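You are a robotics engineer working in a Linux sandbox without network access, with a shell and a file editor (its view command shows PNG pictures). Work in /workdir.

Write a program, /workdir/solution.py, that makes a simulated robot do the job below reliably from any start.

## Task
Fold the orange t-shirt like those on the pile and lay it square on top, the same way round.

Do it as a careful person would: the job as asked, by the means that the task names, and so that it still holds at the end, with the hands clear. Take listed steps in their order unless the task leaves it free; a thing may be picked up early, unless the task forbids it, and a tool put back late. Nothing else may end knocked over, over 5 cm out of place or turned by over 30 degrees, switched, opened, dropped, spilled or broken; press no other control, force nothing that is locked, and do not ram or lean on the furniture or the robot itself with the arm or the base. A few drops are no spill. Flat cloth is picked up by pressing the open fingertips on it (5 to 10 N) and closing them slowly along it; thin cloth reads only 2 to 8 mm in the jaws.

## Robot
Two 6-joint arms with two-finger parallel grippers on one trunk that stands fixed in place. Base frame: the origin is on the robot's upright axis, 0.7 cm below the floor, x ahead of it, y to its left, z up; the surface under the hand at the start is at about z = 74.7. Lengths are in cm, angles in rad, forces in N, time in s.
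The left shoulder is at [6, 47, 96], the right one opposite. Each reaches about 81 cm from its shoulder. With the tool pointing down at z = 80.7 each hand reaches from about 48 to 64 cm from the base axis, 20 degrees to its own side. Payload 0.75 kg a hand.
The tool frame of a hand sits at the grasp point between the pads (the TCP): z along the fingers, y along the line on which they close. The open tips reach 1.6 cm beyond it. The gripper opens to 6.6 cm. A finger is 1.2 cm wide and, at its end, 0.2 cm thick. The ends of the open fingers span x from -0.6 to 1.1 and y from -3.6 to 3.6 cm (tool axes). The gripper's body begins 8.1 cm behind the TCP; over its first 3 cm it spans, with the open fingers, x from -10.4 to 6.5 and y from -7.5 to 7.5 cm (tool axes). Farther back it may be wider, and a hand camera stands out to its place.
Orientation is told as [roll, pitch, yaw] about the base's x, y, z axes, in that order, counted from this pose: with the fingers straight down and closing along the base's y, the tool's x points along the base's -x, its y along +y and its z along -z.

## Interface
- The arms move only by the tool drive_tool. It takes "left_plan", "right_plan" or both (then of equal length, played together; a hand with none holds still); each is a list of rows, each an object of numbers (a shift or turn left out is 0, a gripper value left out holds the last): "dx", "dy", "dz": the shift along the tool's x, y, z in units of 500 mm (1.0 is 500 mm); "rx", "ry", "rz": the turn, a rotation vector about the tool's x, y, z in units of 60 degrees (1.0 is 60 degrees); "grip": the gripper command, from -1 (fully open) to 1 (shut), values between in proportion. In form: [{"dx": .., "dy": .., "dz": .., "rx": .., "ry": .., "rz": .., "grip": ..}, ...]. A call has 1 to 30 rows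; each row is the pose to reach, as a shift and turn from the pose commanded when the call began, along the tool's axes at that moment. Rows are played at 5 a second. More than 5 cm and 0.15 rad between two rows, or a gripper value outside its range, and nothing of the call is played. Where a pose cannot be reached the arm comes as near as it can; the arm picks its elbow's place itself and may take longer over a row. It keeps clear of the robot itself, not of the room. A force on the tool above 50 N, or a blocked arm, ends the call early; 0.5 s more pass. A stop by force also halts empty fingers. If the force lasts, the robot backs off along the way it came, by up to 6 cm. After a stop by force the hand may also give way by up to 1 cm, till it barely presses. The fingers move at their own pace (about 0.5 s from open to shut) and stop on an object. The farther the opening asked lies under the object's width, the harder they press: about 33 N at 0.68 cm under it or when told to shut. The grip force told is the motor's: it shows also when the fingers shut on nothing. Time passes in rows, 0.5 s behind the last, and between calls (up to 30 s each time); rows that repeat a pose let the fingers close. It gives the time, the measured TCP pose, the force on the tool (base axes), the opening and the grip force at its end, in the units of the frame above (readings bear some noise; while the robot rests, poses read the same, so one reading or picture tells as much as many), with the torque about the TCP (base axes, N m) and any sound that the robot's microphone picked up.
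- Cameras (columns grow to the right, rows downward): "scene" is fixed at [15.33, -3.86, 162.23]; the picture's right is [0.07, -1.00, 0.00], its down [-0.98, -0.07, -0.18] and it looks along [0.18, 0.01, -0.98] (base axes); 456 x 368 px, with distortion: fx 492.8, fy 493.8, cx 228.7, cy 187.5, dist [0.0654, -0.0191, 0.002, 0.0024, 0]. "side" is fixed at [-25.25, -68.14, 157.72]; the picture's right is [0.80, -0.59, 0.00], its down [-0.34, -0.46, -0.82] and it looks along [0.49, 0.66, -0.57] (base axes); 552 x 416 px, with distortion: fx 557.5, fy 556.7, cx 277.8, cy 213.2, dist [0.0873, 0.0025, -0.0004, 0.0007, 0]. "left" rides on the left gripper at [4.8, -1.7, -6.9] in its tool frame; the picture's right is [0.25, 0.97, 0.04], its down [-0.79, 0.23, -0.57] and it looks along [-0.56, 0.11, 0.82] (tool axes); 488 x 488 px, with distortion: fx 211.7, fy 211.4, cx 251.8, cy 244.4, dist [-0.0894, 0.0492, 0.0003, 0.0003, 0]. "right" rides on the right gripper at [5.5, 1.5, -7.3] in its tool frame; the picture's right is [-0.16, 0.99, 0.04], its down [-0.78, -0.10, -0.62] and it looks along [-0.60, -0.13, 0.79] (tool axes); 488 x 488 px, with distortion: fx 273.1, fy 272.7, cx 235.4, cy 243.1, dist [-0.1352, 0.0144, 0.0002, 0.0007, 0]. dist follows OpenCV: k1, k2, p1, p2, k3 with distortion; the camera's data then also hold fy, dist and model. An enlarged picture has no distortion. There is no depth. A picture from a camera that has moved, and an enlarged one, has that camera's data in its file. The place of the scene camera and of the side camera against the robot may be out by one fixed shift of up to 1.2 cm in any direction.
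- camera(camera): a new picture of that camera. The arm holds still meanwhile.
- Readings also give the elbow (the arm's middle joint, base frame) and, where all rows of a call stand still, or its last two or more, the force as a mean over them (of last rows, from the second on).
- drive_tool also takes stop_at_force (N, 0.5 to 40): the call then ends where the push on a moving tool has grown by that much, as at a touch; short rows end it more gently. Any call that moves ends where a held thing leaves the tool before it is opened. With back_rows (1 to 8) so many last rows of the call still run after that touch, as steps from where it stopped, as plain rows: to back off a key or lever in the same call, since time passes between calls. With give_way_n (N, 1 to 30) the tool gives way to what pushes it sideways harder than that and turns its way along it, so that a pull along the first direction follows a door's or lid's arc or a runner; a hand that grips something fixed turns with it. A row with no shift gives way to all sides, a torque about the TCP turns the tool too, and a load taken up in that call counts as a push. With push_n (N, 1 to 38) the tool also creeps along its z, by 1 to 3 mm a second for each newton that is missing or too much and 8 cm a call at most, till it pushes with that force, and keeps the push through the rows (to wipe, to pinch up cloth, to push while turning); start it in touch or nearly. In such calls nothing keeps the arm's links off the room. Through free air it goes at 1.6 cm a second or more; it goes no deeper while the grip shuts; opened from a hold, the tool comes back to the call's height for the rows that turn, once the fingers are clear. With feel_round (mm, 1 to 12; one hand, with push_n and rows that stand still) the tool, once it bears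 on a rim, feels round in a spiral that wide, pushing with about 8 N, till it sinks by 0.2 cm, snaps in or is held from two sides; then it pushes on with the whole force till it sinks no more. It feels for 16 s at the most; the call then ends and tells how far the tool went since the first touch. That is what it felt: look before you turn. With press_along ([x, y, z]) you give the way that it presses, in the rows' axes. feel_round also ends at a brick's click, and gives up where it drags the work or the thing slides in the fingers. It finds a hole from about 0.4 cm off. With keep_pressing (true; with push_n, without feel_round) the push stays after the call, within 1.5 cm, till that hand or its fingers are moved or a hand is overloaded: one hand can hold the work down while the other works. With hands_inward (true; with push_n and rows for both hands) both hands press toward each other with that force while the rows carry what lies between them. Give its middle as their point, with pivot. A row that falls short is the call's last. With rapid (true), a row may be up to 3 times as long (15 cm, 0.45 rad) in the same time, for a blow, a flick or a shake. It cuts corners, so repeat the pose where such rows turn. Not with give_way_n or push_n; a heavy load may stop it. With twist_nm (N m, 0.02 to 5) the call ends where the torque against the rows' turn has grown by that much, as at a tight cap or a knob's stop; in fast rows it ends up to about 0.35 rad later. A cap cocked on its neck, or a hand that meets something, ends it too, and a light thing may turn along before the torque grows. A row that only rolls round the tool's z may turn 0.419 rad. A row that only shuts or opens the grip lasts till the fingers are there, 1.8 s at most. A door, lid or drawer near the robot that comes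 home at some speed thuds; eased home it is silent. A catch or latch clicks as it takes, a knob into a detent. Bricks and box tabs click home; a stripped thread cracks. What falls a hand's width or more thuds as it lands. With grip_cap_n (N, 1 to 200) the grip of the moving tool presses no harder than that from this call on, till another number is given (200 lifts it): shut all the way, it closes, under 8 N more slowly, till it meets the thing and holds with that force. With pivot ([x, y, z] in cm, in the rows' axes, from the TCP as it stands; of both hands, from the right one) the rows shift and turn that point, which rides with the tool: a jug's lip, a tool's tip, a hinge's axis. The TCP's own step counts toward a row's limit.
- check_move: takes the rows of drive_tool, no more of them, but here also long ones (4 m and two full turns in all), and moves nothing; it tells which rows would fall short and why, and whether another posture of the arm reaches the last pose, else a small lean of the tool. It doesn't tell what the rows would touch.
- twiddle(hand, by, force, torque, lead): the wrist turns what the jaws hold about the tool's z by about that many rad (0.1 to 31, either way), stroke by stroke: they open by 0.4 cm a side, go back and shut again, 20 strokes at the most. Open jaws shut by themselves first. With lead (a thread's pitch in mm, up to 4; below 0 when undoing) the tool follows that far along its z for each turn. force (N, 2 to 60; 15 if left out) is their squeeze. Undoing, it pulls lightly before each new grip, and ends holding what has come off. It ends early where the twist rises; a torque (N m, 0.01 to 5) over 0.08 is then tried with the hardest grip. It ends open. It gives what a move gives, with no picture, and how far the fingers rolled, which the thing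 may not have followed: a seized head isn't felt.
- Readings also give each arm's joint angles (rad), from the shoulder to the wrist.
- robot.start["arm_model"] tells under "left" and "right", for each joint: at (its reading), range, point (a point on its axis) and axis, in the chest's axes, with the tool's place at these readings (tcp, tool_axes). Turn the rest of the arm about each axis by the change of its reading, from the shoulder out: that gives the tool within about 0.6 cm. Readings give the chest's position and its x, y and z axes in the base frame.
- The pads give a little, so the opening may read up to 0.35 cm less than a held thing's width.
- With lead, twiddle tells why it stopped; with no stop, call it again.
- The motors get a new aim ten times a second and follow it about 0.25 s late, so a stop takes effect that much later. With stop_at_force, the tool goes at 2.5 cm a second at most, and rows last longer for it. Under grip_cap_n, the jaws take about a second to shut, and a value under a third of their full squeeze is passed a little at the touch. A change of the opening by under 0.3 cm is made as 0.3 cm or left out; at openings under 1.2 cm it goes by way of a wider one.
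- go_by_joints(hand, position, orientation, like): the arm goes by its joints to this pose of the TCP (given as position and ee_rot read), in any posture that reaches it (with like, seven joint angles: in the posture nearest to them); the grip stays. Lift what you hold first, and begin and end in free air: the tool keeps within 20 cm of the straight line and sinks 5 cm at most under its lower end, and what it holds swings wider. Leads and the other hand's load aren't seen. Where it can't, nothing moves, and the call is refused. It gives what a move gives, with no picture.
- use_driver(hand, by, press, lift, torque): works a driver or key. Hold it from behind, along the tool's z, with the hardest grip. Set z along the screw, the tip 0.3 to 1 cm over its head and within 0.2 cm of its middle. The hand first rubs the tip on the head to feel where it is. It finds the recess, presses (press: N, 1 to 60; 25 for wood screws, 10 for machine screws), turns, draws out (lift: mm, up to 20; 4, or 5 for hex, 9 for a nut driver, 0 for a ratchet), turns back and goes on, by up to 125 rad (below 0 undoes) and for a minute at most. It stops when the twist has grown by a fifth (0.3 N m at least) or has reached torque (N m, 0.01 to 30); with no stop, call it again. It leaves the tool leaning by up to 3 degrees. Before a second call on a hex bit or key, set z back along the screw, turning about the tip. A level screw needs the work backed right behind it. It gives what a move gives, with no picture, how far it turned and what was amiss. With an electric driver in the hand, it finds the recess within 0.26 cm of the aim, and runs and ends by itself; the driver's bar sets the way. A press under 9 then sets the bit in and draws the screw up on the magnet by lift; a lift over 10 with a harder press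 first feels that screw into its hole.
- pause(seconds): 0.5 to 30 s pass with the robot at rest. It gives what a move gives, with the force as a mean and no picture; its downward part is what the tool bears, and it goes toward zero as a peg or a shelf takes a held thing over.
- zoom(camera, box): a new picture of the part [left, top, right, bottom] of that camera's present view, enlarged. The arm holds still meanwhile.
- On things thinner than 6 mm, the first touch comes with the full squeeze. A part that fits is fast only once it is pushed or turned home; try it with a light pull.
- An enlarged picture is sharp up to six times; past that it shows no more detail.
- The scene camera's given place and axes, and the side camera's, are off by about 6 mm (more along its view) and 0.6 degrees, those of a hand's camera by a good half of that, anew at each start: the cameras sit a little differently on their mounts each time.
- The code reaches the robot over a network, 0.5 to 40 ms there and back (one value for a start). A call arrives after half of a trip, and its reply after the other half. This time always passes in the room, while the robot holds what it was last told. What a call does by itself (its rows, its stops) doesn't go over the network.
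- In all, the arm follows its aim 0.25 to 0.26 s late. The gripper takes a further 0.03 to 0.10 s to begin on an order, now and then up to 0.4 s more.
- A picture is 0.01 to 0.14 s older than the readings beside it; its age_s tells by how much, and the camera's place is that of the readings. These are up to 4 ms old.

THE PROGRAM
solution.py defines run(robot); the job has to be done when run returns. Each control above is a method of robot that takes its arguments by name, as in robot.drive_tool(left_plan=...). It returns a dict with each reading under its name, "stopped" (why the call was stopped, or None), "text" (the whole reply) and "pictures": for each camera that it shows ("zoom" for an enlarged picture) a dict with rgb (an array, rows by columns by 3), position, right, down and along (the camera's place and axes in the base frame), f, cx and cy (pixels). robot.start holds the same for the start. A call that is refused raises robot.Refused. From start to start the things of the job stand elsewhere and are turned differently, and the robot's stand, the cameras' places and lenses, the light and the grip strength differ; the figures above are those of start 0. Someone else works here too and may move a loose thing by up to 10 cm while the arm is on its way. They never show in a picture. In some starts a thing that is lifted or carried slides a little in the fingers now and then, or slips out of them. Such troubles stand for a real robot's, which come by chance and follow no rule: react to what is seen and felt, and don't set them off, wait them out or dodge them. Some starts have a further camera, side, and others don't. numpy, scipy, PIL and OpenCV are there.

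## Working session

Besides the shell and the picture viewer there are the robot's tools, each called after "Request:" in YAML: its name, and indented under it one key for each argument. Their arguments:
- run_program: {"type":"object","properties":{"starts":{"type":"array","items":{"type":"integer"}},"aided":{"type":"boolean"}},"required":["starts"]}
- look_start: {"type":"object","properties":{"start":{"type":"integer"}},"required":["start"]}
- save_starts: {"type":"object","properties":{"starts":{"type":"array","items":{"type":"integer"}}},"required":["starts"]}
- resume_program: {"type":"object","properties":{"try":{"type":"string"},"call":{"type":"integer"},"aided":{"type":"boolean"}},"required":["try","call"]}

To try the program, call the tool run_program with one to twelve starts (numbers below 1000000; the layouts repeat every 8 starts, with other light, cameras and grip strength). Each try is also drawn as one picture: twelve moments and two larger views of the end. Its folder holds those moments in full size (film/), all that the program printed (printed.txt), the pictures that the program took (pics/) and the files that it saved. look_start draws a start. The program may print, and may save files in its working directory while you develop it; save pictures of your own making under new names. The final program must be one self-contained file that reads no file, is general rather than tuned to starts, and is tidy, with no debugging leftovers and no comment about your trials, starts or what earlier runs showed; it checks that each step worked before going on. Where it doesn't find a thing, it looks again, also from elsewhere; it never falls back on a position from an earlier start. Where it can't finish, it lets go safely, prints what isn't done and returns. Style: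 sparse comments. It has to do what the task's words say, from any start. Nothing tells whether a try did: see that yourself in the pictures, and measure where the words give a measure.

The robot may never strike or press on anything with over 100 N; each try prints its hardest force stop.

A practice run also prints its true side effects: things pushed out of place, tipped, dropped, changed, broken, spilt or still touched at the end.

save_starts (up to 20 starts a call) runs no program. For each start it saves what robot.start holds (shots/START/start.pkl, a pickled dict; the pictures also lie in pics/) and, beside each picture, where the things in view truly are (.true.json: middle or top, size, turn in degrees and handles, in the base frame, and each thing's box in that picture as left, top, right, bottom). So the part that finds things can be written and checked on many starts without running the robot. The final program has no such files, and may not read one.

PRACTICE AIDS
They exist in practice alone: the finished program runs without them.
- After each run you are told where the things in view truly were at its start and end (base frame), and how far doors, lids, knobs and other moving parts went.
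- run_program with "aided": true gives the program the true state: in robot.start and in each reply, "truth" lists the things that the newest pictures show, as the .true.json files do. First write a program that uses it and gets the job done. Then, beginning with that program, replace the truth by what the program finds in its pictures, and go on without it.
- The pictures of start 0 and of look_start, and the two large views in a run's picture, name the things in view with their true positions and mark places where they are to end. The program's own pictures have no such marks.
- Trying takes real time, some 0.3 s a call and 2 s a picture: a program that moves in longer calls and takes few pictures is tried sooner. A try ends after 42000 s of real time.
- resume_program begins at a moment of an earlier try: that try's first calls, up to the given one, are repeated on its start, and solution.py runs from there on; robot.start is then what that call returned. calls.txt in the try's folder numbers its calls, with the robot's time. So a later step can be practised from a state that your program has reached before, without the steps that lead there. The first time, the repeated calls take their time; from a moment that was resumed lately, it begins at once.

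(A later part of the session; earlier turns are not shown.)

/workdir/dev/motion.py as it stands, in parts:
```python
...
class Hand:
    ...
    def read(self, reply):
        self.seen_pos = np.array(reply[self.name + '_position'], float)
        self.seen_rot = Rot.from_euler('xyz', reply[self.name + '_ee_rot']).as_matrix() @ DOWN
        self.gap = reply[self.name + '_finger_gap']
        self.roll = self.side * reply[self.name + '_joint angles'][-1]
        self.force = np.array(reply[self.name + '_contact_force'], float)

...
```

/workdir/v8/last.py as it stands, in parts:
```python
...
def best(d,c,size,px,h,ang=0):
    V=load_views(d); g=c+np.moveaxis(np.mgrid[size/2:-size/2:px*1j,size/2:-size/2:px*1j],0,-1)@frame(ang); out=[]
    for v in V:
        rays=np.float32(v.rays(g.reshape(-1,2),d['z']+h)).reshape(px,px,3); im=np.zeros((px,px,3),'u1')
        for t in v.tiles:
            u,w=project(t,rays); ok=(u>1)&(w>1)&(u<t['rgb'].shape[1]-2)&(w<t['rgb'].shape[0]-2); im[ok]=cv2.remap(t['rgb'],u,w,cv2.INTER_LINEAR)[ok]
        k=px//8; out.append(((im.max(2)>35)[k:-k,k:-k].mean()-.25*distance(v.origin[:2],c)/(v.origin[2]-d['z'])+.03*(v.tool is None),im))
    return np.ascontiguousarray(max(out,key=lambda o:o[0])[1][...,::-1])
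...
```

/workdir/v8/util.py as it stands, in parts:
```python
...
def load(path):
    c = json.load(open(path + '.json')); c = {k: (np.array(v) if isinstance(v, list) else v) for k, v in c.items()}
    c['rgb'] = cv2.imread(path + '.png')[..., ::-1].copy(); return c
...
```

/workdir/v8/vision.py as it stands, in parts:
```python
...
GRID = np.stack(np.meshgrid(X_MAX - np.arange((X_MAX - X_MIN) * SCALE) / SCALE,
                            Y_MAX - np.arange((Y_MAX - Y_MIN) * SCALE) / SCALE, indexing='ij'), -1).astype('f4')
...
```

```bash
cd /workdir/dev; cat shirt.py; cat scene.py
```

```text
# Half of the flat shirt: along (from the neck towards the collar's side) and across.
NAPE, NECK, SHOULDER, CUFF, UNDERCUFF, ARMPIT, HEM, HEM_MIDDLE = HALF = np.array(
    [[-1.5, 0], [0, 5.3], [-4.8, 14.7], [-14, 26.3], [-21, 21], [-19.8, 17], [-46.6, 16.5], [-46.6, 0]])
ROOM = np.array([[0, 27], [-22, 27], [-22, 17], HEM])


class Pose:
    """Where the shirt lies: its neck, and the heading from the hem to the neck."""

    def __init__(self, x, y, angle):
        self.origin, self.angle, self.axes = np.array([x, y]), wrap(angle), frame(angle)

    def world(self, points):
        return self.origin + np.asarray(points) @ self.axes

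    def local(self, points):
        return (np.asarray(points) - self.origin) @ self.axes.T

    def shifted(self, ahead, aside=0, spin=0):
        return Pose(*self.world([ahead, aside]), self.angle + spin)

    def arc(self, goal, spin):
        """Poses on the arc that leads to a point while turning by spin, its heading in their frame, and its curvature."""
        course, length = heading(goal - self.origin) - spin / 2, distance(goal, self.origin) / np.sinc(spin / 2 / np.pi)
        poses = [Pose(*self.origin + t * length * np.sinc(t * spin / 2 / np.pi) * frame(course + t * spin / 2)[0], self.angle + t * spin)
                 for t in np.linspace(0, 1, int(max(length / 1.5, abs(spin) / .11)) + 2)]
        return poses, course - self.angle, spin / max(length, .1)


def along(corners, side=1):
    """Points one centimetre apart on a run of the half outline, each with its outward normal."""
    rows = []
    for a, b in zip(corners, corners[1:]):
        count = max(1, int(round(distance(a, b))))
        rows += [[a + (b - a) * (i + .5) / count, unit(b - a)[::-1] * [1, -1]] for i in range(count)]
    return np.array(rows) * [1, side]


def misfit(sight, pose, marks):
    """Distance of each mark from the outline, the more where the outline faces another way."""
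    points, normals = pose.world(marks[:, 0]), marks[:, 1] @ pose.axes
    facing = (sample(sight.depth, points - normals) - sample(sight.depth, points + normals)) / 2
    return np.hypot(sample(sight.depth, points), 2 * (1 - facing))


def refine(sight, pose, marks):
    x = [*pose.origin, pose.angle]
    for noise in (2, .8):
        x = least_squares(lambda x: sample(sight.depth, Pose(*x).world(marks[:, 0])), x, loss='cauchy', f_scale=noise,
                          x_scale=[1, 1, .04], diff_step=1e-3, max_nfev=30).x
    return Pose(*x)


class Side:
    """One side of the shirt, from its hem corner to its cuff; sign is that of its across values."""

    def __init__(self, pose, sign, cuff, hem, sleeve):
        self.pose, self.sign, self.cuff, self.hem, self.sleeve = pose, sign, cuff, hem, sleeve


def find_sides(sight):
    """Stretches of the outline that run straight from a corner to an armpit and on round a sleeve."""
    ring = ndimage.gaussian_filter1d(outline(sight.mask), 2, axis=0, mode='wrap')
    sides = []
    for tip in sight.tips():
        for way in (1, -1):
            run = np.roll(ring, -np.argmin(distance(ring, tip)), 0)[::way]
            lengths = np.cumsum(distance(run, np.roll(run, 1, 0)))
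            run = np.column_stack([np.interp(np.arange(0, 60, .5), lengths, values) for values in run.T])
            seam = run[10:36]
            axis = np.linalg.svd(seam - seam.mean(0))[2][0]
            axes = frame(heading(axis * np.sign(axis @ (seam[-1] - seam[0]))))
            sign = -np.sign(np.sum(sample(sight.depth, seam + axes[1]) - sample(sight.depth, seam - axes[1])))
            corner = seam.mean(0) + axes[0] * ((tip - seam.mean(0)) @ axes[0])
            pose = Pose(*(corner - HEM * [1, sign] @ axes), heading(axes[0]))
            a, c = (pose.local(run) * [1, sign]).T
            top = 44 + np.argmax((c + .25 * a)[44:105])
            armpit = np.argmax(c[42:74] - c[32:64] > 3) + 32
            straight = np.ptp(c[10:36]) < 1.5 and -5 < c[0] - HEM[1] < 2.5
            sleeve = c[armpit + 10] - c[armpit] > 3 and top - armpit < 44 and 21 < c[top] < 33 and -28 < a[top] < -7
            if straight and sleeve and all(distance(run[top], s.cuff) > 4 or s.sign != sign for s in sides):
                sides.append(Side(pose, sign, run[top], tip, run[top + 10]))
    return sides


class Body:
    """A shirt whose hem and side seams lie flat; lists hold its left and its right part, seen from the hem."""

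    def __init__(self, sight, pose, marks):
        self.pose = pose
        ring = outline(sight.mask)
        a, c = pose.local(ring).T
        self.hems = [ring[np.argmax(s * c - a - 99 * (a > -36))] for s in (1, -1)]
        self.cuffs = [ring[np.argmax(s * c + .25 * a - 99 * (a < -28))] for s in (1, -1)]
        self.spans = abs(pose.local(self.cuffs)[:, 1])
        shoulders = np.concatenate([along([NECK, SHOULDER], s) for s in (1, -1)])
        self.lacking = -sample(sight.depth, pose.world(shoulders[:, 0])).reshape(2, -1).mean(1)
        tops = sight.ends_at(pose, np.outer((1, -1), (4, 5, 6, 12, 13, 14)).ravel(), -24)[:, 0].reshape(2, 2, 3).mean(2)
        self.slopes = tops[:, 0] - tops[:, 1]
        self.surplus = area(sight.mask & ~morph(polygon(pose.world([*ROOM, *ROOM[::-1] * [1, -1]])), cv2.MORPH_DILATE, 2))
        self.fit = np.mean(misfit(sight, pose, marks) < 1.8) - self.surplus / 200


def find_body(sight):
    """The flat body between two corners that lie a hem's width apart, or None."""
    marks = np.concatenate([along([ARMPIT - [6, 0], HEM, HEM_MIDDLE], s) for s in (1, -1)])
    bodies = []
    for left, right in permutations(sight.tips(), 2):
        if 26 < distance(left, right) < 39:
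            angle = heading(left - right) - np.pi / 2
            bodies.append(Body(sight, refine(sight, Pose(*(left + right) / 2 - HEM[0] * frame(angle)[0], angle), marks), marks))
    return max((body for body in bodies if body.fit > .55), key=lambda body: body.fit, default=None)
PRINT_OFFSET, PRINT_RADIUS = 3.6, 4.5
PATCH = np.moveaxis(np.mgrid[15:-15:-1 / 8, 15:-15:-1 / 8], 0, -1)


def chroma(rgb):
    logs = np.log(blur(rgb, .15) + 4)
    return logs[..., :2] - logs[..., 1:]


def frame(angle):
    return np.array([[np.cos(angle), np.sin(angle)], [-np.sin(angle), np.cos(angle)]])


def middle(mask):
    return GRID[mask].mean(0).astype(float)


def hull(points):
    return cv2.convexHull(np.float32(points))[:, 0].astype(float)


def depth_inside(corners, points):
    """How far points lie inside a convex polygon (negative: outside)."""
    edges = np.roll(corners, -1, 0) - corners
    normals = edges[:, ::-1] * [-1, 1] / np.linalg.norm(edges, axis=1, keepdims=True)
    normals *= np.sign(np.sum(normals * (corners.mean(0) - corners), axis=1, keepdims=True))
    return (np.asarray(points) @ normals.T - np.sum(normals * corners, axis=1)).min(-1)


def find_table(views, spots):
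    """Corners of the table: its grain is alike in all views only as far as its top goes."""
    agree, weight = np.zeros((2, *GRID.shape[:2]), 'f4')
    for i, a in enumerate(views):
        for b in views[:i]:
            agree += a.grain * b.grain
            weight += (a.grain ** 2 + b.grain ** 2) / 2 * (a.bare & b.bare)
    inner = polygon(hull(spots))
    slopes = np.concatenate([np.stack(np.gradient(v.grain), -1)[inner & v.bare] for v in views])
    axes = frame(wrap(heading(np.linalg.eigh(slopes.T @ slopes)[1][:, 1]), np.pi / 2))
    local, held = GRID @ axes.T, spots @ axes.T
    low, high = np.percentile(held, [8, 92], axis=0)
    steps = sum(np.linalg.norm(np.gradient(blur(np.log(v.rgb + 4), .3), axis=(0, 1)), axis=(0, 3)) * morph(v.rgb.max(2) > 0, cv2.MORPH_ERODE, 1.2)
                for v in views)
    limits = np.zeros((2, 2))
    for k in (0, 1):
        band = (local[..., 1 - k] > low[1 - k]) & (local[..., 1 - k] < high[1 - k])
        for j, (sign, begin) in enumerate(((-1, low[k]), (1, high[k]))):
            bins = np.floor(2 * sign * (local[..., k] - begin)).astype(int) + 8
            use = band & (bins >= 0)
            a, w, step = (np.convolve(np.bincount(bins[use], v[use], 400), np.ones(3), 'same') for v in (agree, weight, steps))
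            end = 8 + np.argmax(((a < .3 * w) | (w < 20))[8:])
            limits[j, k] = begin + sign * (end - 15.5 + np.argmax(step[end - 8:end + 8])) / 2
    return np.array([[limits[i, 0], limits[j, 1]] for i, j in ((0, 0), (1, 0), (1, 1), (0, 1))]) @ axes


class Block:
    """A stack of folded cloth as an upright box; angle is the heading of its collar end."""

    def __init__(self, centre, angle, length, width, height, guessed=False):
        self.centre, self.angle = np.array(centre, float), angle
        self.length, self.width, self.height = length, width, height
        self.axes, self.guessed = frame(angle), guessed

    @property
    def pose(self):
        return Pose(*self.centre, self.angle)

    def moved(self, pose, guessed=True):
        return Block(pose.origin, pose.angle, self.length, self.width, self.height, guessed)

    def corners(self, margin=0):
        half = np.array([self.length, self.width]) / 2 + margin
        return self.centre + np.array([[1, 1], [-1, 1], [-1, -1], [1, -1]]) * half @ self.axes

    def shadow(self, view, z, margin=0):
        """The part of the table that the block hides from a view."""
        eye, corners = view.place()[0], self.corners(margin)
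        return hull([*corners, *(eye[:2] + (corners - eye[:2]) * (eye[2] - z) / (eye[2] - z - self.height - margin))])


def rim(view, mask):
    """Points where mask borders on bare table in a view."""
    edge = morph(mask, cv2.MORPH_DILATE, .2) & ~mask
    return GRID[edge & view.clear][::2].astype(float)


def fit_block(views, z, guess, spread, reach=3.5):
    """The block whose outline suits all views best, and the share of the outline that lies on it."""
    start = np.array([*guess.centre, guess.angle, guess.length, guess.width, guess.height])
    x = start
    for reach, noise in ((reach, 1.), (2., .3)):
        rims = []
        for view in views:
            points = rim(view, view.cloth)
            points = points[depth_inside(Block(x[:2], *x[2:]).shadow(view, z), points) > -reach]
            rims.append(points[depth_inside(hull([*points, x[:2]]), points) < 3 * noise] if len(points) > 10 else points)

        def gaps(x):
            block = Block(x[:2], *x[2:])
            return np.concatenate([depth_inside(block.shadow(v, z), points) + .1 for v, points in zip(views, rims)])

        def residuals(x):
            g = gaps(x) / noise
            return np.concatenate([.3 * g / (1 + g ** 2) ** .4, (x - start) / spread])
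        x = least_squares(residuals, x, diff_step=1e-3, x_scale=[1, 1, .1, 1, 1, 1], max_nfev=25).x
    g = gaps(x)
    return Block(x[:2], *x[2:]), np.sum(abs(g) < .7) / (len(g) + 20)


def limes(view, z, height):
    """Middles and radii of the whole, round green prints that a view shows, taken to lie at height."""
    eye, found = view.place()[0], []
    shrink = (eye[2] - z - height) / (eye[2] - z)
    for blob in blobs(view.print, 35):
        centre, radius = cv2.minEnclosingCircle(np.float32(outline(blob)))
        if area(blob) > .72 * np.pi * radius ** 2 and view.cloth[morph(blob, cv2.MORPH_DILATE, .4)].all():
            found.append((eye[:2] + (middle(blob) - eye[:2]) * shrink, np.sqrt(area(blob) / np.pi) * shrink))
    return found


def print_centre(view, within):
    """Middle of the round print, also where the picture's border cuts it; None if too little of it shows."""
    for blob in blobs(morph(view.print, cv2.MORPH_CLOSE, 1) & within, 18):
        ring = outline(polygon(hull(outline(blob))))
        ring = ring[sample(morph(view.seen, cv2.MORPH_ERODE, 1) * 1., ring) > .5]
        return least_squares(lambda centre: distance(ring, centre) - PRINT_RADIUS, middle(blob)).x


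def find_block(views, z, like, near=None):
    """A folded shirt of about the size `like`, found by its print; None if no view shows one."""
    inside = np.any([v.cloth for v in views], 0) & ~np.any([v.clear for v in views], 0)
    spots, best = [], (None, .4)
    for lime, radius in (found for view in views for found in limes(view, z, like.height)):
        if any(distance(lime, s) < 3 for s in spots) or (near is not None and distance(lime, near) > 18):
            continue
        spots.append(lime)

        def placed(angle):
            return Block(lime + PRINT_OFFSET * frame(angle)[0], angle, like.length, like.width, like.height)

        def cover(block):
            return 2 * inside[polygon(block.corners())].mean() - inside[polygon(block.corners(2))].mean()
        block = fit_block(views, z, max(map(placed, np.arange(0, 2 * np.pi, .1)), key=cover), [5, 5, .5, 2, 2, 1])[0]
        angle = block.angle + np.pi / 2 * np.round(wrap(heading(block.centre - lime) - block.angle) / (np.pi / 2))
        guess = Block(block.centre, wrap(angle), like.length, like.width, like.height)
        block, quality = fit_block(views, z, guess, [5, 5, .5, 1, 1, .5])
        if quality > best[1]:
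            best = block, quality
    return best[0]


def follow_block(views, z, pile):
    """Where the pile stands with the shirt on it, given about where it should."""
    inside = np.any([v.cloth for v in views], 0) & ~np.any([v.clear for v in views], 0) & polygon(pile.corners(10))
    guesses = [Block(centre, pile.angle + spin, pile.length, pile.width, pile.height + 2.5)
               for centre in (pile.centre, middle(inside | polygon(pile.corners(-9)))) for spin in (0, -.4, .4)]
    block, quality = max((fit_block(views, z, guess, [5, 5, .5, .5, .5, .7]) for guess in guesses), key=lambda fit: fit[1])
    log('follow', quality, block.length, block.width, block.height)  #D
    return pile.moved(block.pose, False) if quality > .3 else None


def relief(views, z, pose):
    """Heights over the table on the patch round a pose: those at which the views agree best."""
    heights, scores = np.arange(0, 15, .15), []
    for images in map(np.array, zip(*(view.weave(pose.world(PATCH), z + heights) for view in views))):
        count = np.count_nonzero(images, axis=0)
        scores.append(cv2.GaussianBlur((images.sum(0) ** 2 - (images ** 2).sum(0)) / np.maximum(count * (count - 1), 2), (0, 0), 4.5))
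    return ndimage.median_filter(heights[np.argmax(scores, 0)], 11)


class Sight:
    """What one round of views shows of the shirt."""

    def __init__(self, views, z, table, pile=None):
        self.views = views
        free = [v.seen & ~polygon(pile.shadow(v, z, .8)) if pile else v.seen for v in views]
        cloth = np.any([v.cloth & f for v, f in zip(views, free)], 0) & ~np.any([v.clear for v in views], 0)
        cloth &= morph(table, cv2.MORPH_DILATE, 6)
        parts = [b for b in blobs(morph(morph(cloth, cv2.MORPH_OPEN, .3), cv2.MORPH_CLOSE, 1), 15) if area(b & table) > 15]
        self.mask = ndimage.binary_fill_holes(parts[0]) if parts else cloth & False
        self.face_up = max(area((v.green | v.print) & f & self.mask) for v, f in zip(views, free)) > 15
        self.area = area(self.mask)
        self.depth = blur(ndimage.distance_transform_edt(self.mask) - ndimage.distance_transform_edt(~self.mask), .3) / SCALE

    def inward(self, xy, radius):
        """Direction into the cloth at a point of its outline."""
        return unit(middle((distance(GRID, xy) < radius) & self.mask) - xy)

    def tips(self):
        """Corners of the outline, the sharpest first."""
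        points = outline(self.mask)
        filled = sample(cv2.filter2D(self.mask.astype('f4'), -1, disc(3) / disc(3).sum()), points)
        rank = np.argsort(np.argsort(filled))
        peaks = np.flatnonzero(rank == ndimage.minimum_filter1d(rank, 6 * SCALE, mode='wrap'))
        return points[peaks[np.argsort(rank[peaks])][:13]]

    def edge(self, start, way):
        """The last point of the cloth on a ray that starts inside it."""
        points = start + np.outer(np.arange(0, 40, .1), way)
        return points[np.argmax(sample(self.depth, points) < 0)]

    def sides_at(self, pose, places):
        """For each place along the shirt, how far the cloth goes across: to the near side and to the far side."""
        return np.array([[pose.local(self.edge(pose.world([a, 0]), s * pose.axes[1]))[1] for s in (1, -1)] for a in places])

    def ends_at(self, pose, places, start):
        """For each place across the shirt, how far the cloth goes along: to the collar's end and to the other."""
        return np.array([[pose.local(self.edge(pose.world([start, c]), s * pose.axes[0]))[0] for s in (1, -1)] for c in places])
```

```bash
cd /workdir/dev; ls ../runs/055_start150 | tr '\n' ' '; grep "^table" ../runs/05[345]*/log.txt | cut -c9-120; grep -A14 "snap hung" ../runs/055_start150/log.txt | head -40 | cut -c1-190; python3 - <<'E'
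import cv2,glob,numpy as np
D='/workdir/runs/055_start150/'
fs=sorted(glob.glob(D+'look*.jpg'))[5:11]
ims=[cv2.resize(cv2.imread(f),(544,304)) for f in fs]; print(fs)
sn=[cv2.resize(cv2.imread(f),(408,408)) for f in sorted(glob.glob(D+'snap*hung.jpg'))[:4]]
cv2.imwrite('/workdir/m.png',np.vstack([np.hstack(ims[:3]),np.hstack(ims[3:]),np.hstack(sn)]))
E
```

```text
calls.txt film film.png log.txt look01_survey.jpg look01_survey.pkl look02_room.jpg look02_room.pkl look03_open.jpg look03_open.pkl look04_trail.jpg look04_trail.pkl look05_open.jpg look05_open.pkl look06_open.jpg look06_open.pkl look08_face.jpg look08_face.pkl look09_open.jpg look09_open.pkl look11_face.jpg look11_face.pkl look12_open.jpg look12_open.pkl look14_face.jpg look14_face.pkl look15_open.jpg look15_open.pkl look16_open.jpg look16_open.pkl look18_face.jpg look18_face.pkl look19_open.jpg look19_open.pkl look21_face.jpg look21_face.pkl look22_open.jpg look22_open.pkl look23_open.jpg look23_open.pkl look25_face.jpg look25_face.pkl look26_open.jpg look26_open.pkl look28_face.jpg look28_face.pkl look29_open.jpg look29_open.pkl look31_face.jpg look31_face.pkl look32_open.jpg look32_open.pkl look33_open.jpg look33_open.pkl look35_face.jpg look35_face.pkl look36_open.jpg look36_open.pkl look38_face.jpg look38_face.pkl look39_open.jpg look39_open.pkl look41_face.jpg look41_face.pkl look42_open.jpg look42_open.pkl look43_open.jpg look43_open.pkl look45_face.jpg look45_face.pkl look46_open.jpg look46_open.pkl look48_face.jpg look48_face.pkl look49_open.jpg look49_open.pkl look51_face.jpg look51_face.pkl look52_open.jpg look52_open.pkl look53_pushed.jpg look53_pushed.pkl pics printed.txt snap07_hung.jpg snap10_hung.jpg snap13_hung.jpg snap17_hung.jpg snap20_hung.jpg snap24_hung.jpg snap27_hung.jpg snap30_hung.jpg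 snap34_hung.jpg snap37_hung.jpg snap40_hung.jpg snap44_hung.jpg snap47_hung.jpg snap50_hung.jpg snap54_end.jpg solution.py track.pkl 053_start120/log.txt:table z 74.63 stereo 75.83 [[20.0, -69.0], [77.0, -66.0], [71.0, 43.0], [14.0, 40.0]]
053_start121/log.txt:table z 74.96 stereo 74.78 [[24.0, -60.0], [79.0, -59.0], [75.0, 51.0], [20.0, 49.0]]
053_start122/log.txt:table z 73.74 stereo 74.21 [[25.0, -54.0], [76.0, -56.0], [80.0, 52.0], [29.0, 54.0]]
053_start123/log.txt:table z 74.00 stereo 74.39 [[11.0, -67.0], [70.0, -73.0], [83.0, 35.0], [24.0, 42.0]]
053_start124/log.txt:table z 73.95 stereo 74.83 [[18.0, -69.0], [77.0, -75.0], [88.0, 33.0], [30.0, 39.0]]
053_start125/log.txt:table z 73.87 stereo 74.40 [[22.0, -58.0], [73.0, -58.0], [73.0, 52.0], [21.0, 51.0]]
053_start126/log.txt:table z 73.36 stereo 73.55 [[31.0, -67.0], [85.0, -59.0], [70.0, 50.0], [15.0, 42.0]]
053_start127/log.txt:table z 73.34 stereo 71.87 [[15.0, -67.0], [74.0, -71.0], [81.0, 40.0], [22.0, 44.0]]
053_start128/log.txt:table z 74.64 stereo 74.93 [[20.0, -69.0], [78.0, -66.0], [72.0, 43.0], [14.0, 40.0]]
053_start129/log.txt:table z 74.93 stereo 74.27 [[23.0, -61.0], [84.0, -59.0], [81.0, 52.0], [20.0, 50.0]]
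053_start130/log.txt:table z 73.79 stereo 73.60 [[26.0, -55.0], [75.0, -56.0], [77.0, 54.0], [29.0, 55.0]]
053_start131/log.txt:table z 73.93 stereo 74.08 [[11.0, -67.0], [70.0, -74.0], [83.0, 34.0], [24.0, 41.0]]
054_start132/log.txt:table z 73.91 stereo 74.15 [[17.0, -69.0], [76.0, -75.0], [88.0, 33.0], [30.0, 40.0]]
054_start133/log.txt:table z 73.87 stereo 73.83 [[21.0, -58.0], [71.0, -58.0], [72.0, 52.0], [22.0, 52.0]]
054_start134/log.txt:table z 73.33 stereo 73.62 [[31.0, -66.0], [90.0, -57.0], [74.0, 50.0], [15.0, 42.0]]
054_start135/log.txt:table z 73.33 stereo 72.51 [[13.0, -67.0], [74.0, -70.0], [81.0, 41.0], [20.0, 44.0]]
054_start136/log.txt:table z 74.67 stereo 75.35 [[20.0, -69.0], [78.0, -65.0], [72.0, 43.0], [14.0, 40.0]]
054_start137/log.txt:table z 74.94 stereo 74.19 [[24.0, -61.0], [85.0, -59.0], [81.0, 51.0], [20.0, 49.0]]
054_start138/log.txt:table z 73.71 stereo 74.20 [[26.0, -55.0], [77.0, -56.0], [80.0, 53.0], [29.0, 54.0]]
054_start139/log.txt:table z 73.97 stereo 73.51 [[11.0, -67.0], [72.0, -74.0], [85.0, 35.0], [24.0, 42.0]]
054_start140/log.txt:table z 73.94 stereo 74.73 [[18.0, -69.0], [77.0, -75.0], [88.0, 34.0], [29.0, 40.0]]
054_start141/log.txt:table z 73.85 stereo 73.71 [[23.0, -58.0], [74.0, -57.0], [72.0, 53.0], [21.0, 52.0]]
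054_start142/log.txt:table z 73.34 stereo 73.68 [[32.0, -66.0], [85.0, -58.0], [69.0, 50.0], [16.0, 42.0]]
054_start143/log.txt:table z 73.32 stereo 72.59 [[14.0, -66.0], [73.0, -70.0], [80.0, 40.0], [22.0, 44.0]]
055_start144/log.txt:table z 74.64 stereo 75.27 [[21.0, -69.0], [78.0, -65.0], [71.0, 43.0], [14.0, 39.0]]
055_start145/log.txt:table z 74.92 stereo 74.80 [[24.0, -61.0], [84.0, -58.0], [80.0, 52.0], [19.0, 49.0]]
055_start146/log.txt:table z 73.76 stereo 73.40 [[26.0, -55.0], [78.0, -57.0], [81.0, 53.0], [29.0, 55.0]]
055_start147/log.txt:table z 73.99 stereo 74.26 [[11.0, -67.0], [71.0, -75.0], [84.0, 35.0], [25.0, 42.0]]
055_start148/log.txt:table z 73.94 stereo 73.79 [[18.0, -69.0], [78.0, -75.0], [89.0, 34.0], [29.0, 40.0]]
055_start149/log.txt:table z 73.89 stereo 74.18 [[22.0, -58.0], [72.0, -57.0], [72.0, 51.0], [22.0, 51.0]]
055_start150/log.txt:table z 73.34 stereo 73.93 [[34.0, -75.0], [88.0, -66.0], [69.0, 50.0], [16.0, 41.0]]
055_start151/log.txt:table z 73.33 stereo 72.91 [[14.0, -66.0], [73.0, -70.0], [80.0, 40.0], [22.0, 45.0]]
055_start152/log.txt:table z 74.66 stereo 74.75 [[22.0, -69.0], [79.0, -66.0], [72.0, 44.0], [14.0, 40.0]]
055_start153/log.txt:table z 74.93 stereo 73.72 [[24.0, -61.0], [84.0, -60.0], [81.0, 52.0], [21.0, 50.0]]
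055_start154/log.txt:table z 73.73 stereo 74.14 [[26.0, -54.0], [85.0, -55.0], [87.0, 53.0], [29.0, 54.0]]
055_start155/log.txt:table z 73.93 stereo 73.55 [[10.0, -67.0], [71.0, -75.0], [85.0, 35.0], [24.0, 43.0]]
 snap hung [[56.0, -13.9, 123.3], [58.5, 12.8, 121.9], [57.4, 16.2, 89.9], [56.4, -18.4, 85.2]] [53.5, 7.8, 80.1] [0.23, 0.23]
  l t184.4 (46s) cmd [30.3 14.1 78.4] err [ 0.3 -0.1 -1. ] F [ 1.4 -1.3  1.7] gap 0.23 {'rapid': True}
  r t184.4 (46s) cmd [ 30.3 -14.1  78.4] err [ 0.2 -0.  -1. ] F [0.5 0.6 2.5] gap 0.23 {'rapid': True}
  l t185.1 (7s) cmd [29.  14.1 77.5] err [ 0.3 -0.  -1.1] F [ 1.7 -2.4  1.4] gap 0.23 
  r t185.1 (7s) cmd [ 29.1 -14.   77.5] err [ 0.2 -0.1 -1.1] F [2.  0.  3.8] gap 0.23 
LOOK 8 face area 1069 [[29.2, -13.8, 75.0], [33.9, 12.9, 75.5], [51.0, 23.0, 73.4], [64.4, -19.0, 74.2]] [70.0, 8.5, 73.4] 0.79 real 1519
 slabs [[50.8, -42.5], [50.9, -42.5], [51.5, -41.5]]
  l t187.0 (17s) cmd [27.5 17.6 78. ] err [-0.1  0.1 -1.9] F [ 3.1 -6.  -4.3] gap 2.51 
  r t187.0 (17s) cmd [ 27.6 -17.5  78. ] err [-0.5 -0.2 -1.6] F [ 2.6  4.5 -3.7] gap 2.54 
  l t189.2 (9s) cmd [27.5 17.6 88. ] err [-0.4  0.5 -2.5] F [-0.5  0.  -3.4] gap 4.52 
  r t189.2 (9s) cmd [ 27.6 -17.5  88. ] err [-0.3  0.  -2.1] F [-0.7 -0.2 -4.3] gap 4.55 
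  l t192.7 (2s) cmd [ 30.  45. 112.] err [ 0.1 -0.6 -1.9] F [-2.1  0.8 -2.8] gap 6.60 
  r t192.7 (2s) cmd [ 30. -45. 112.] err [-0.1  0.1 -1.6] F [-0.9 -0.3 -3.8] gap 6.34 
  l t196.1 (1s) cmd [ 34.  21. 119.] err [ 0.3 -0.1 -0.9] F [-5.9  6.8 -8.3] gap 6.60 
  r t196.1 (1s) cmd [ 34. -21. 119.] err [ 0.2 -0.1 -0.7] F [-5.  -5.3 -7.3] gap 6.34 
--
 snap hung [[53.7, -13.8, 125.8], [58.5, 11.9, 122.3], [52.4, 20.4, 93.8], [55.4, -19.9, 88.8]] [55.9, 7.1, 83.0] [0.3, 0.23]
  l t218.8 (59s) cmd [30.3 14.1 78.4] err [-0.  -0.1 -0.3] F [ 1.5 -1.9  3. ] gap 0.26 {'rapid': True}
  r t218.8 (59s) cmd [ 30.3 -14.1  78.4] err [-0.4 -0.3 -0.9] F [-0.1  0.7  2.1] gap 0.23 {'rapid': True}
  l t219.5 (11s) cmd [29.3 14.1 76.7] err [ 0.2  0.1 -0.3] F [ 1.3 -0.2  1.8] gap 0.26 
  r t219.5 (11s) cmd [ 29.7 -13.7  77.3] err [-0.3 -0.4 -1. ] F [2.  1.2 1.2] gap 0.23 
LOOK 11 face area 1072 [[29.5, -12.9, 76.5], [34.0, 13.3, 75.1], [53.1, 15.3, 73.4], [63.5, -20.4, 74.3]] [68.6, 7.3, 73.4] 0.8 real 1775
 slabs [[50.8, -42.5], [50.9, -42.5], [51.5, -41.5]]
  l t221.4 (23s) cmd [27.8 17.6 77.2] err [-0.5  0.2 -1.3] F [ 3.7 -4.2 -3.7] gap 2.48 
  r t221.4 (23s) cmd [ 28.2 -17.2  77.8] err [-0.6 -0.3 -1.4] F [ 2.7  5.2 -3.6] gap 2.54 
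  l t223.5 (14s) cmd [27.8 17.6 87.2] err [-0.6  0.6 -1.8] F [-1.   0.7 -3.8] gap 4.49 
  r t223.5 (14s) cmd [ 28.2 -17.2  87.8] err [-0.7 -0.6 -1.8] F [-0.8 -0.3 -3.8] gap 4.52 
  l t227.1 (2s) cmd [ 30.  45. 112.] err [-0.1 -0.3 -1.1] F [-0.6  0.2 -3.8] gap 6.57 
  r t227.1 (2s) cmd [ 30. -45. 112.] err [-0.4  0.3 -1.3] F [ 0.4 -0.6 -2.9] gap 6.60 
  l t230.5 (1s) cmd [ 34.  21. 119.] err [ 0.6 -0.1 -0.9] F [-6.5  6.7 -8.3] gap 6.57 
  r t230.5 (1s) cmd [ 34. -21. 119.] err [ 0.3 -0.1 -0.6] F [-5.9 -5.3 -7.9] gap 6.60 
--
 snap hung [[53.3, -16.2, 125.8], [59.0, 11.2, 123.6], [53.2, 17.1, 96.8], [56.9, -17.3, 88.2]] [57.2, 10.6, 85.6] [0.26, 0.26]
  l t253.3 (49s) cmd [30.3 14.1 78.4] err [ 0.   0.2 -0.2] F [ 0.7 -0.6  1.8] gap 0.23 {'rapid': True}
  r t253.3 (49s) cmd [ 30.3 -14.1  78.4] err [-0.1 -0.5 -0.4] F [0.1 1.  1.9] gap 0.26 {'rapid': True}
  l t254.3 (10s) cmd [29.3 13.8 76.6] err [ 0.1  0.4 -0.2] F [ 1.6 -1.2  2.5] gap 0.23 
  r t254.3 (10s) cmd [ 29.4 -13.5  76.8] err [ 0.1 -0.6 -0.5] F [1.8 0.  2.6] gap 0.26 
LOOK 14 face area 1094 [[29.5, -15.0, 78.1], [34.6, 12.0, 75.3], [52.4, 17.0, 73.4], [62.7, -17.8, 74.2]] [67.5, 10.2, 73.4] 0.78 real 1992
 slabs [[50.8, -42.5], [50.9, -42.5], [51.5, -41.5]]
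  l t256.2 (22s) cmd [27.8 17.3 77.1] err [-0.5  0.3 -1.1] F [ 3.  -5.3 -4.7] gap 2.54 
['/workdir/runs/055_start150/look06_open.jpg', '/workdir/runs/055_start150/look08_face.jpg', '/workdir/runs/055_start150/look09_open.jpg', '/workdir/runs/055_start150/look11_face.jpg', '/workdir/runs/055_start150/look12_open.jpg', '/workdir/runs/055_start150/look14_face.jpg']
```

View /workdir/m.png

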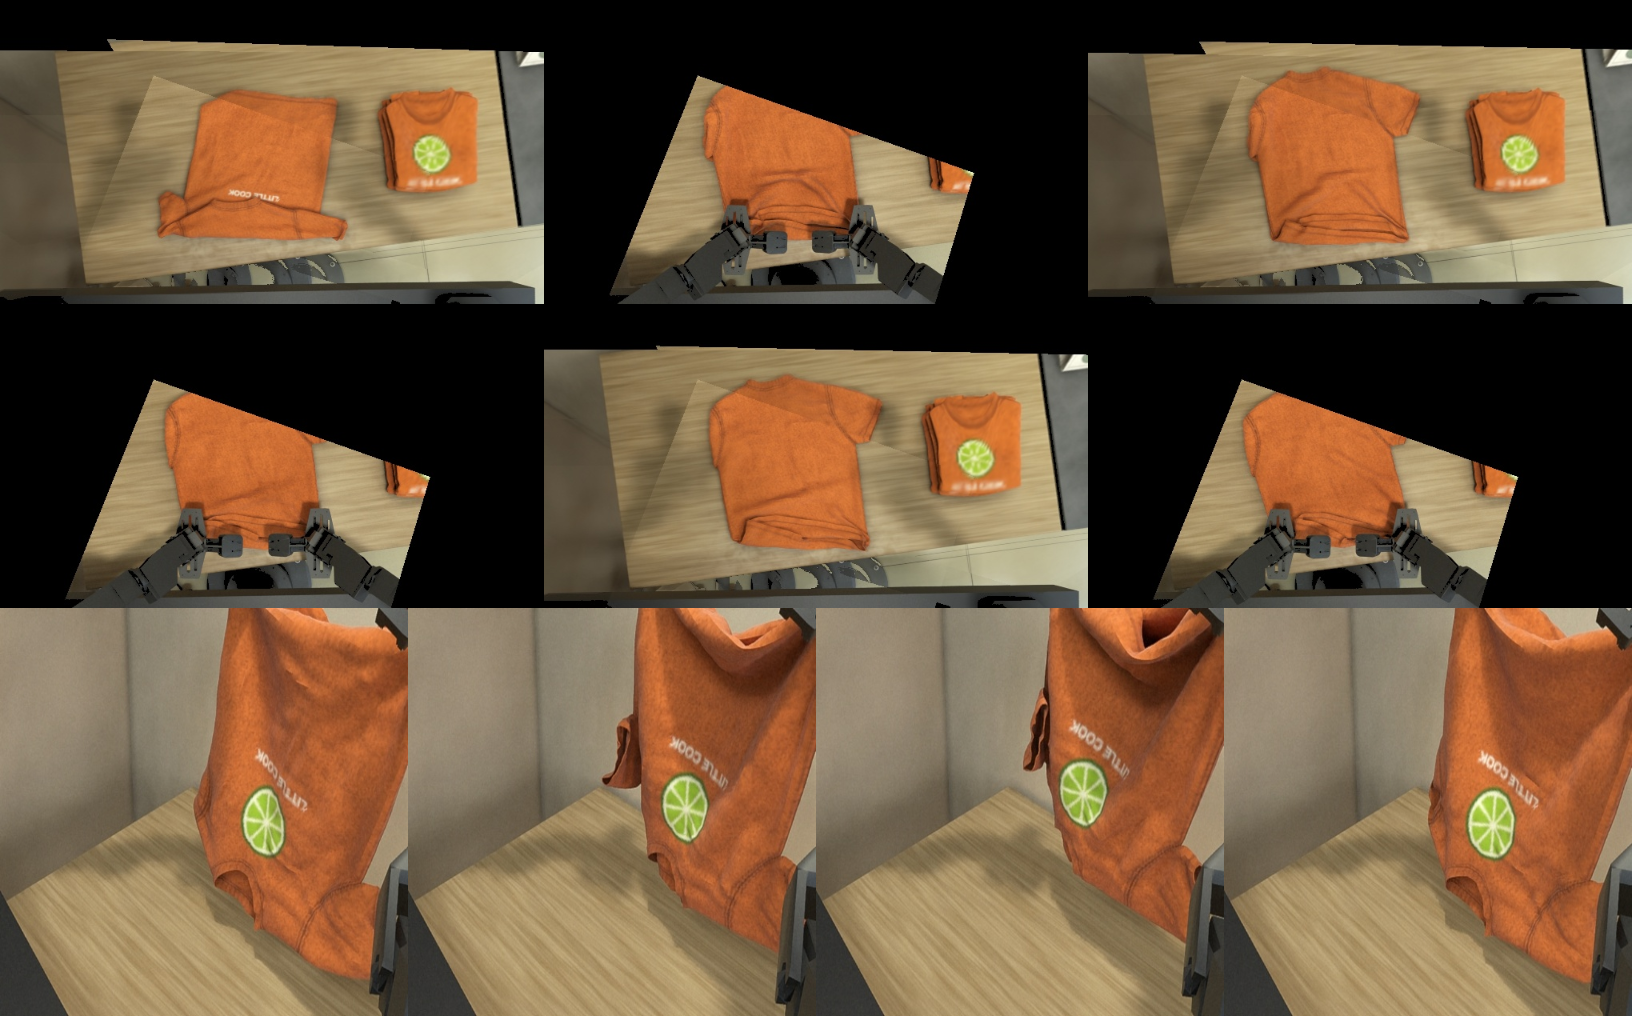

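```bash
cd /workdir/dev; grep -E "^LOOK .* (open|survey)|^pinch" ../runs/055_start150/log.txt | cut -c1-170 | head -40; python3 - <<'E'
import sys; sys.argv=['x']
exec(open('last.py').read().split("if __name__")[0])
D='/workdir/runs/055_start150/'; ims=[]
for n in (5,6,16,23,33,43):
    d=pickle.load(open(D+'look%02d_open.pkl'%n,'rb')); mk=np.unpackbits(d['mask']).reshape(GRID.shape[:2])>0
    ims.append(best(d,(GRID[mk].max(0)+GRID[mk].min(0))/2,60,500,1))
cv2.imwrite('/workdir/m.png',np.vstack([np.hstack(ims[:3]),np.hstack(ims[3:])]))
E
```

```text
LOOK 1 survey area 275 [[43.1, -0.5, 74.3], [47.3, -4.7, 78.2], [45.1, -8.5, 73.4], [38.2, 10.2, 73.4]] [55.0, 0.5, 74.3] 0.17 real 109
pinch left [38.43  8.57] -22 [   5.    0. -112.]
LOOK 3 open area 499 [[37.2, 9.8, 76.6], [43.1, -0.5, 73.4], [47.8, -2.2, 73.6], [36.1, 32.4, 73.6]] [34.4, 15.4, 73.5] 0.28 real 469
pinch left [45.85  0.33] 107 [  5. -22. -25.]
pinch right [38.51 -6.33] 70 [  5.   0. -20.]
LOOK 5 open area 1096 [[29.7, -24.4, 73.9], [48.2, -1.8, 73.4], [27.7, 21.9, 77.0], [60.4, -5.1, 75.2]] [48.5, 19.6, 73.4] 0.61 real 1097
pinch left [32.42 24.71] -87 [-5.  0.  3.]
pinch right [57.68 -3.61] 153 [  6. -36.  46.]
LOOK 6 open area 1301 [[61.8, -19.7, 74.2], [60.3, 9.4, 74.0], [32.9, 20.5, 73.4], [32.3, -22.1, 75.7]] [37.5, 5.1, 73.8] 0.72 real 1370
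pinch left [59.48 10.22] -130 [ -5. -22. -38.]
pinch right [ 60.5  -17.01] 130 [  5. -15.  39.]
LOOK 9 open area 1502 [[27.9, -14.3, 74.0], [33.0, 14.3, 74.7], [50.9, 23.0, 73.4], [64.1, -19.0, 74.2]] [69.9, 8.5, 73.4] 0.82 real 1562
pinch left [30.98 15.26] -45 [   5.    0. -135.]
pinch right [ 30.36 -12.69] 53 [ -5.   0. 143.]
LOOK 12 open area 1493 [[27.2, -15.6, 76.0], [34.1, 13.7, 74.6], [53.1, 15.3, 73.4], [63.5, -20.4, 74.3]] [68.6, 7.3, 73.4] 0.82 real 1828
pinch left [31.94 14.04] -49 [   5.   -0. -139.]
pinch right [ 29.97 -13.68] 40 [ -5.   0. 130.]
LOOK 15 open area 1462 [[26.9, -17.0, 75.4], [34.4, 12.7, 74.9], [52.4, 17.0, 73.4], [62.7, -17.8, 74.2]] [67.5, 10.2, 73.4] 0.8 real 2059
pinch left [58.36 21.06] -115 [ -5.  -2. -25.]
pinch right [ 60.9  -13.98] 120 [  5. -17.  28.]
LOOK 16 open area 1342 [[63.7, -17.5, 73.6], [59.3, 14.1, 73.7], [32.0, 28.3, 75.4], [29.5, -19.9, 75.9]] [37.2, 5.7, 73.9] 0.74 real 2241
pinch left [59.07 14.22] -134 [ -5. -15. -43.]
pinch right [ 62.05 -13.55] 123 [  5. -22.  32.]
LOOK 19 open area 1526 [[28.1, -15.2, 74.4], [32.4, 14.1, 74.4], [51.7, 23.6, 73.4], [64.2, -18.6, 74.1]] [69.8, 8.3, 73.4] 0.84 real 2466
pinch left [31.25 14.57] -38 [   5.    0. -128.]
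pinch right [ 30.61 -13.15] 62 [  5.  -0. -28.]
LOOK 22 open area 1542 [[27.2, -16.2, 75.3], [32.1, 12.6, 74.3], [54.0, 18.0, 73.4], [63.3, -19.2, 74.0]] [68.8, 7.8, 73.4] 0.85 real 2705
pinch left [58.82 20.55] -111 [ -5.  -2. -21.]
pinch right [ 61.68 -16.3 ] 116 [  5. -15.  25.]
LOOK 23 open area 1331 [[60.3, -18.4, 73.7], [61.5, 13.9, 74.0], [32.2, 28.6, 75.2], [30.2, -19.8, 74.0]] [37.9, 7.0, 73.8] 0.74 real 2892
pinch left [60.23 13.07] -140 [ -5. -22. -44.]
pinch right [ 58.76 -14.41] 125 [  5. -12.  34.]
LOOK 26 open area 1628 [[27.5, -16.3, 75.2], [32.0, 14.7, 74.5], [58.1, 30.4, 74.1], [65.4, -20.4, 74.0]] [71.5, 6.7, 73.4] 0.89 real 3055
pinch left [31.86 13.98] -38 [   5.    0. -128.]
pinch right [ 30.8  -14.11] 40 [ -5.   0. 130.]
LOOK 29 open area 1524 [[27.1, -15.4, 75.5], [31.9, 14.8, 73.9], [54.2, 17.7, 73.4], [65.4, -19.3, 74.0]] [70.2, 8.4, 73.4] 0.84 real 3252
pinch left [31.63 14.15] -39 [   5.    0. -129.]
pinch right [ 31.63 -13.92] 43 [ -5.   0. 133.]
LOOK 32 open area 1494 [[25.8, -14.2, 74.4], [32.5, 13.9, 73.9], [53.9, 16.8, 73.4], [62.1, -19.9, 74.0]] [68.7, 8.0, 73.4] 0.82 real 3469
pinch left [60.3  20.31] -123 [ -5.  -9. -32.]
```

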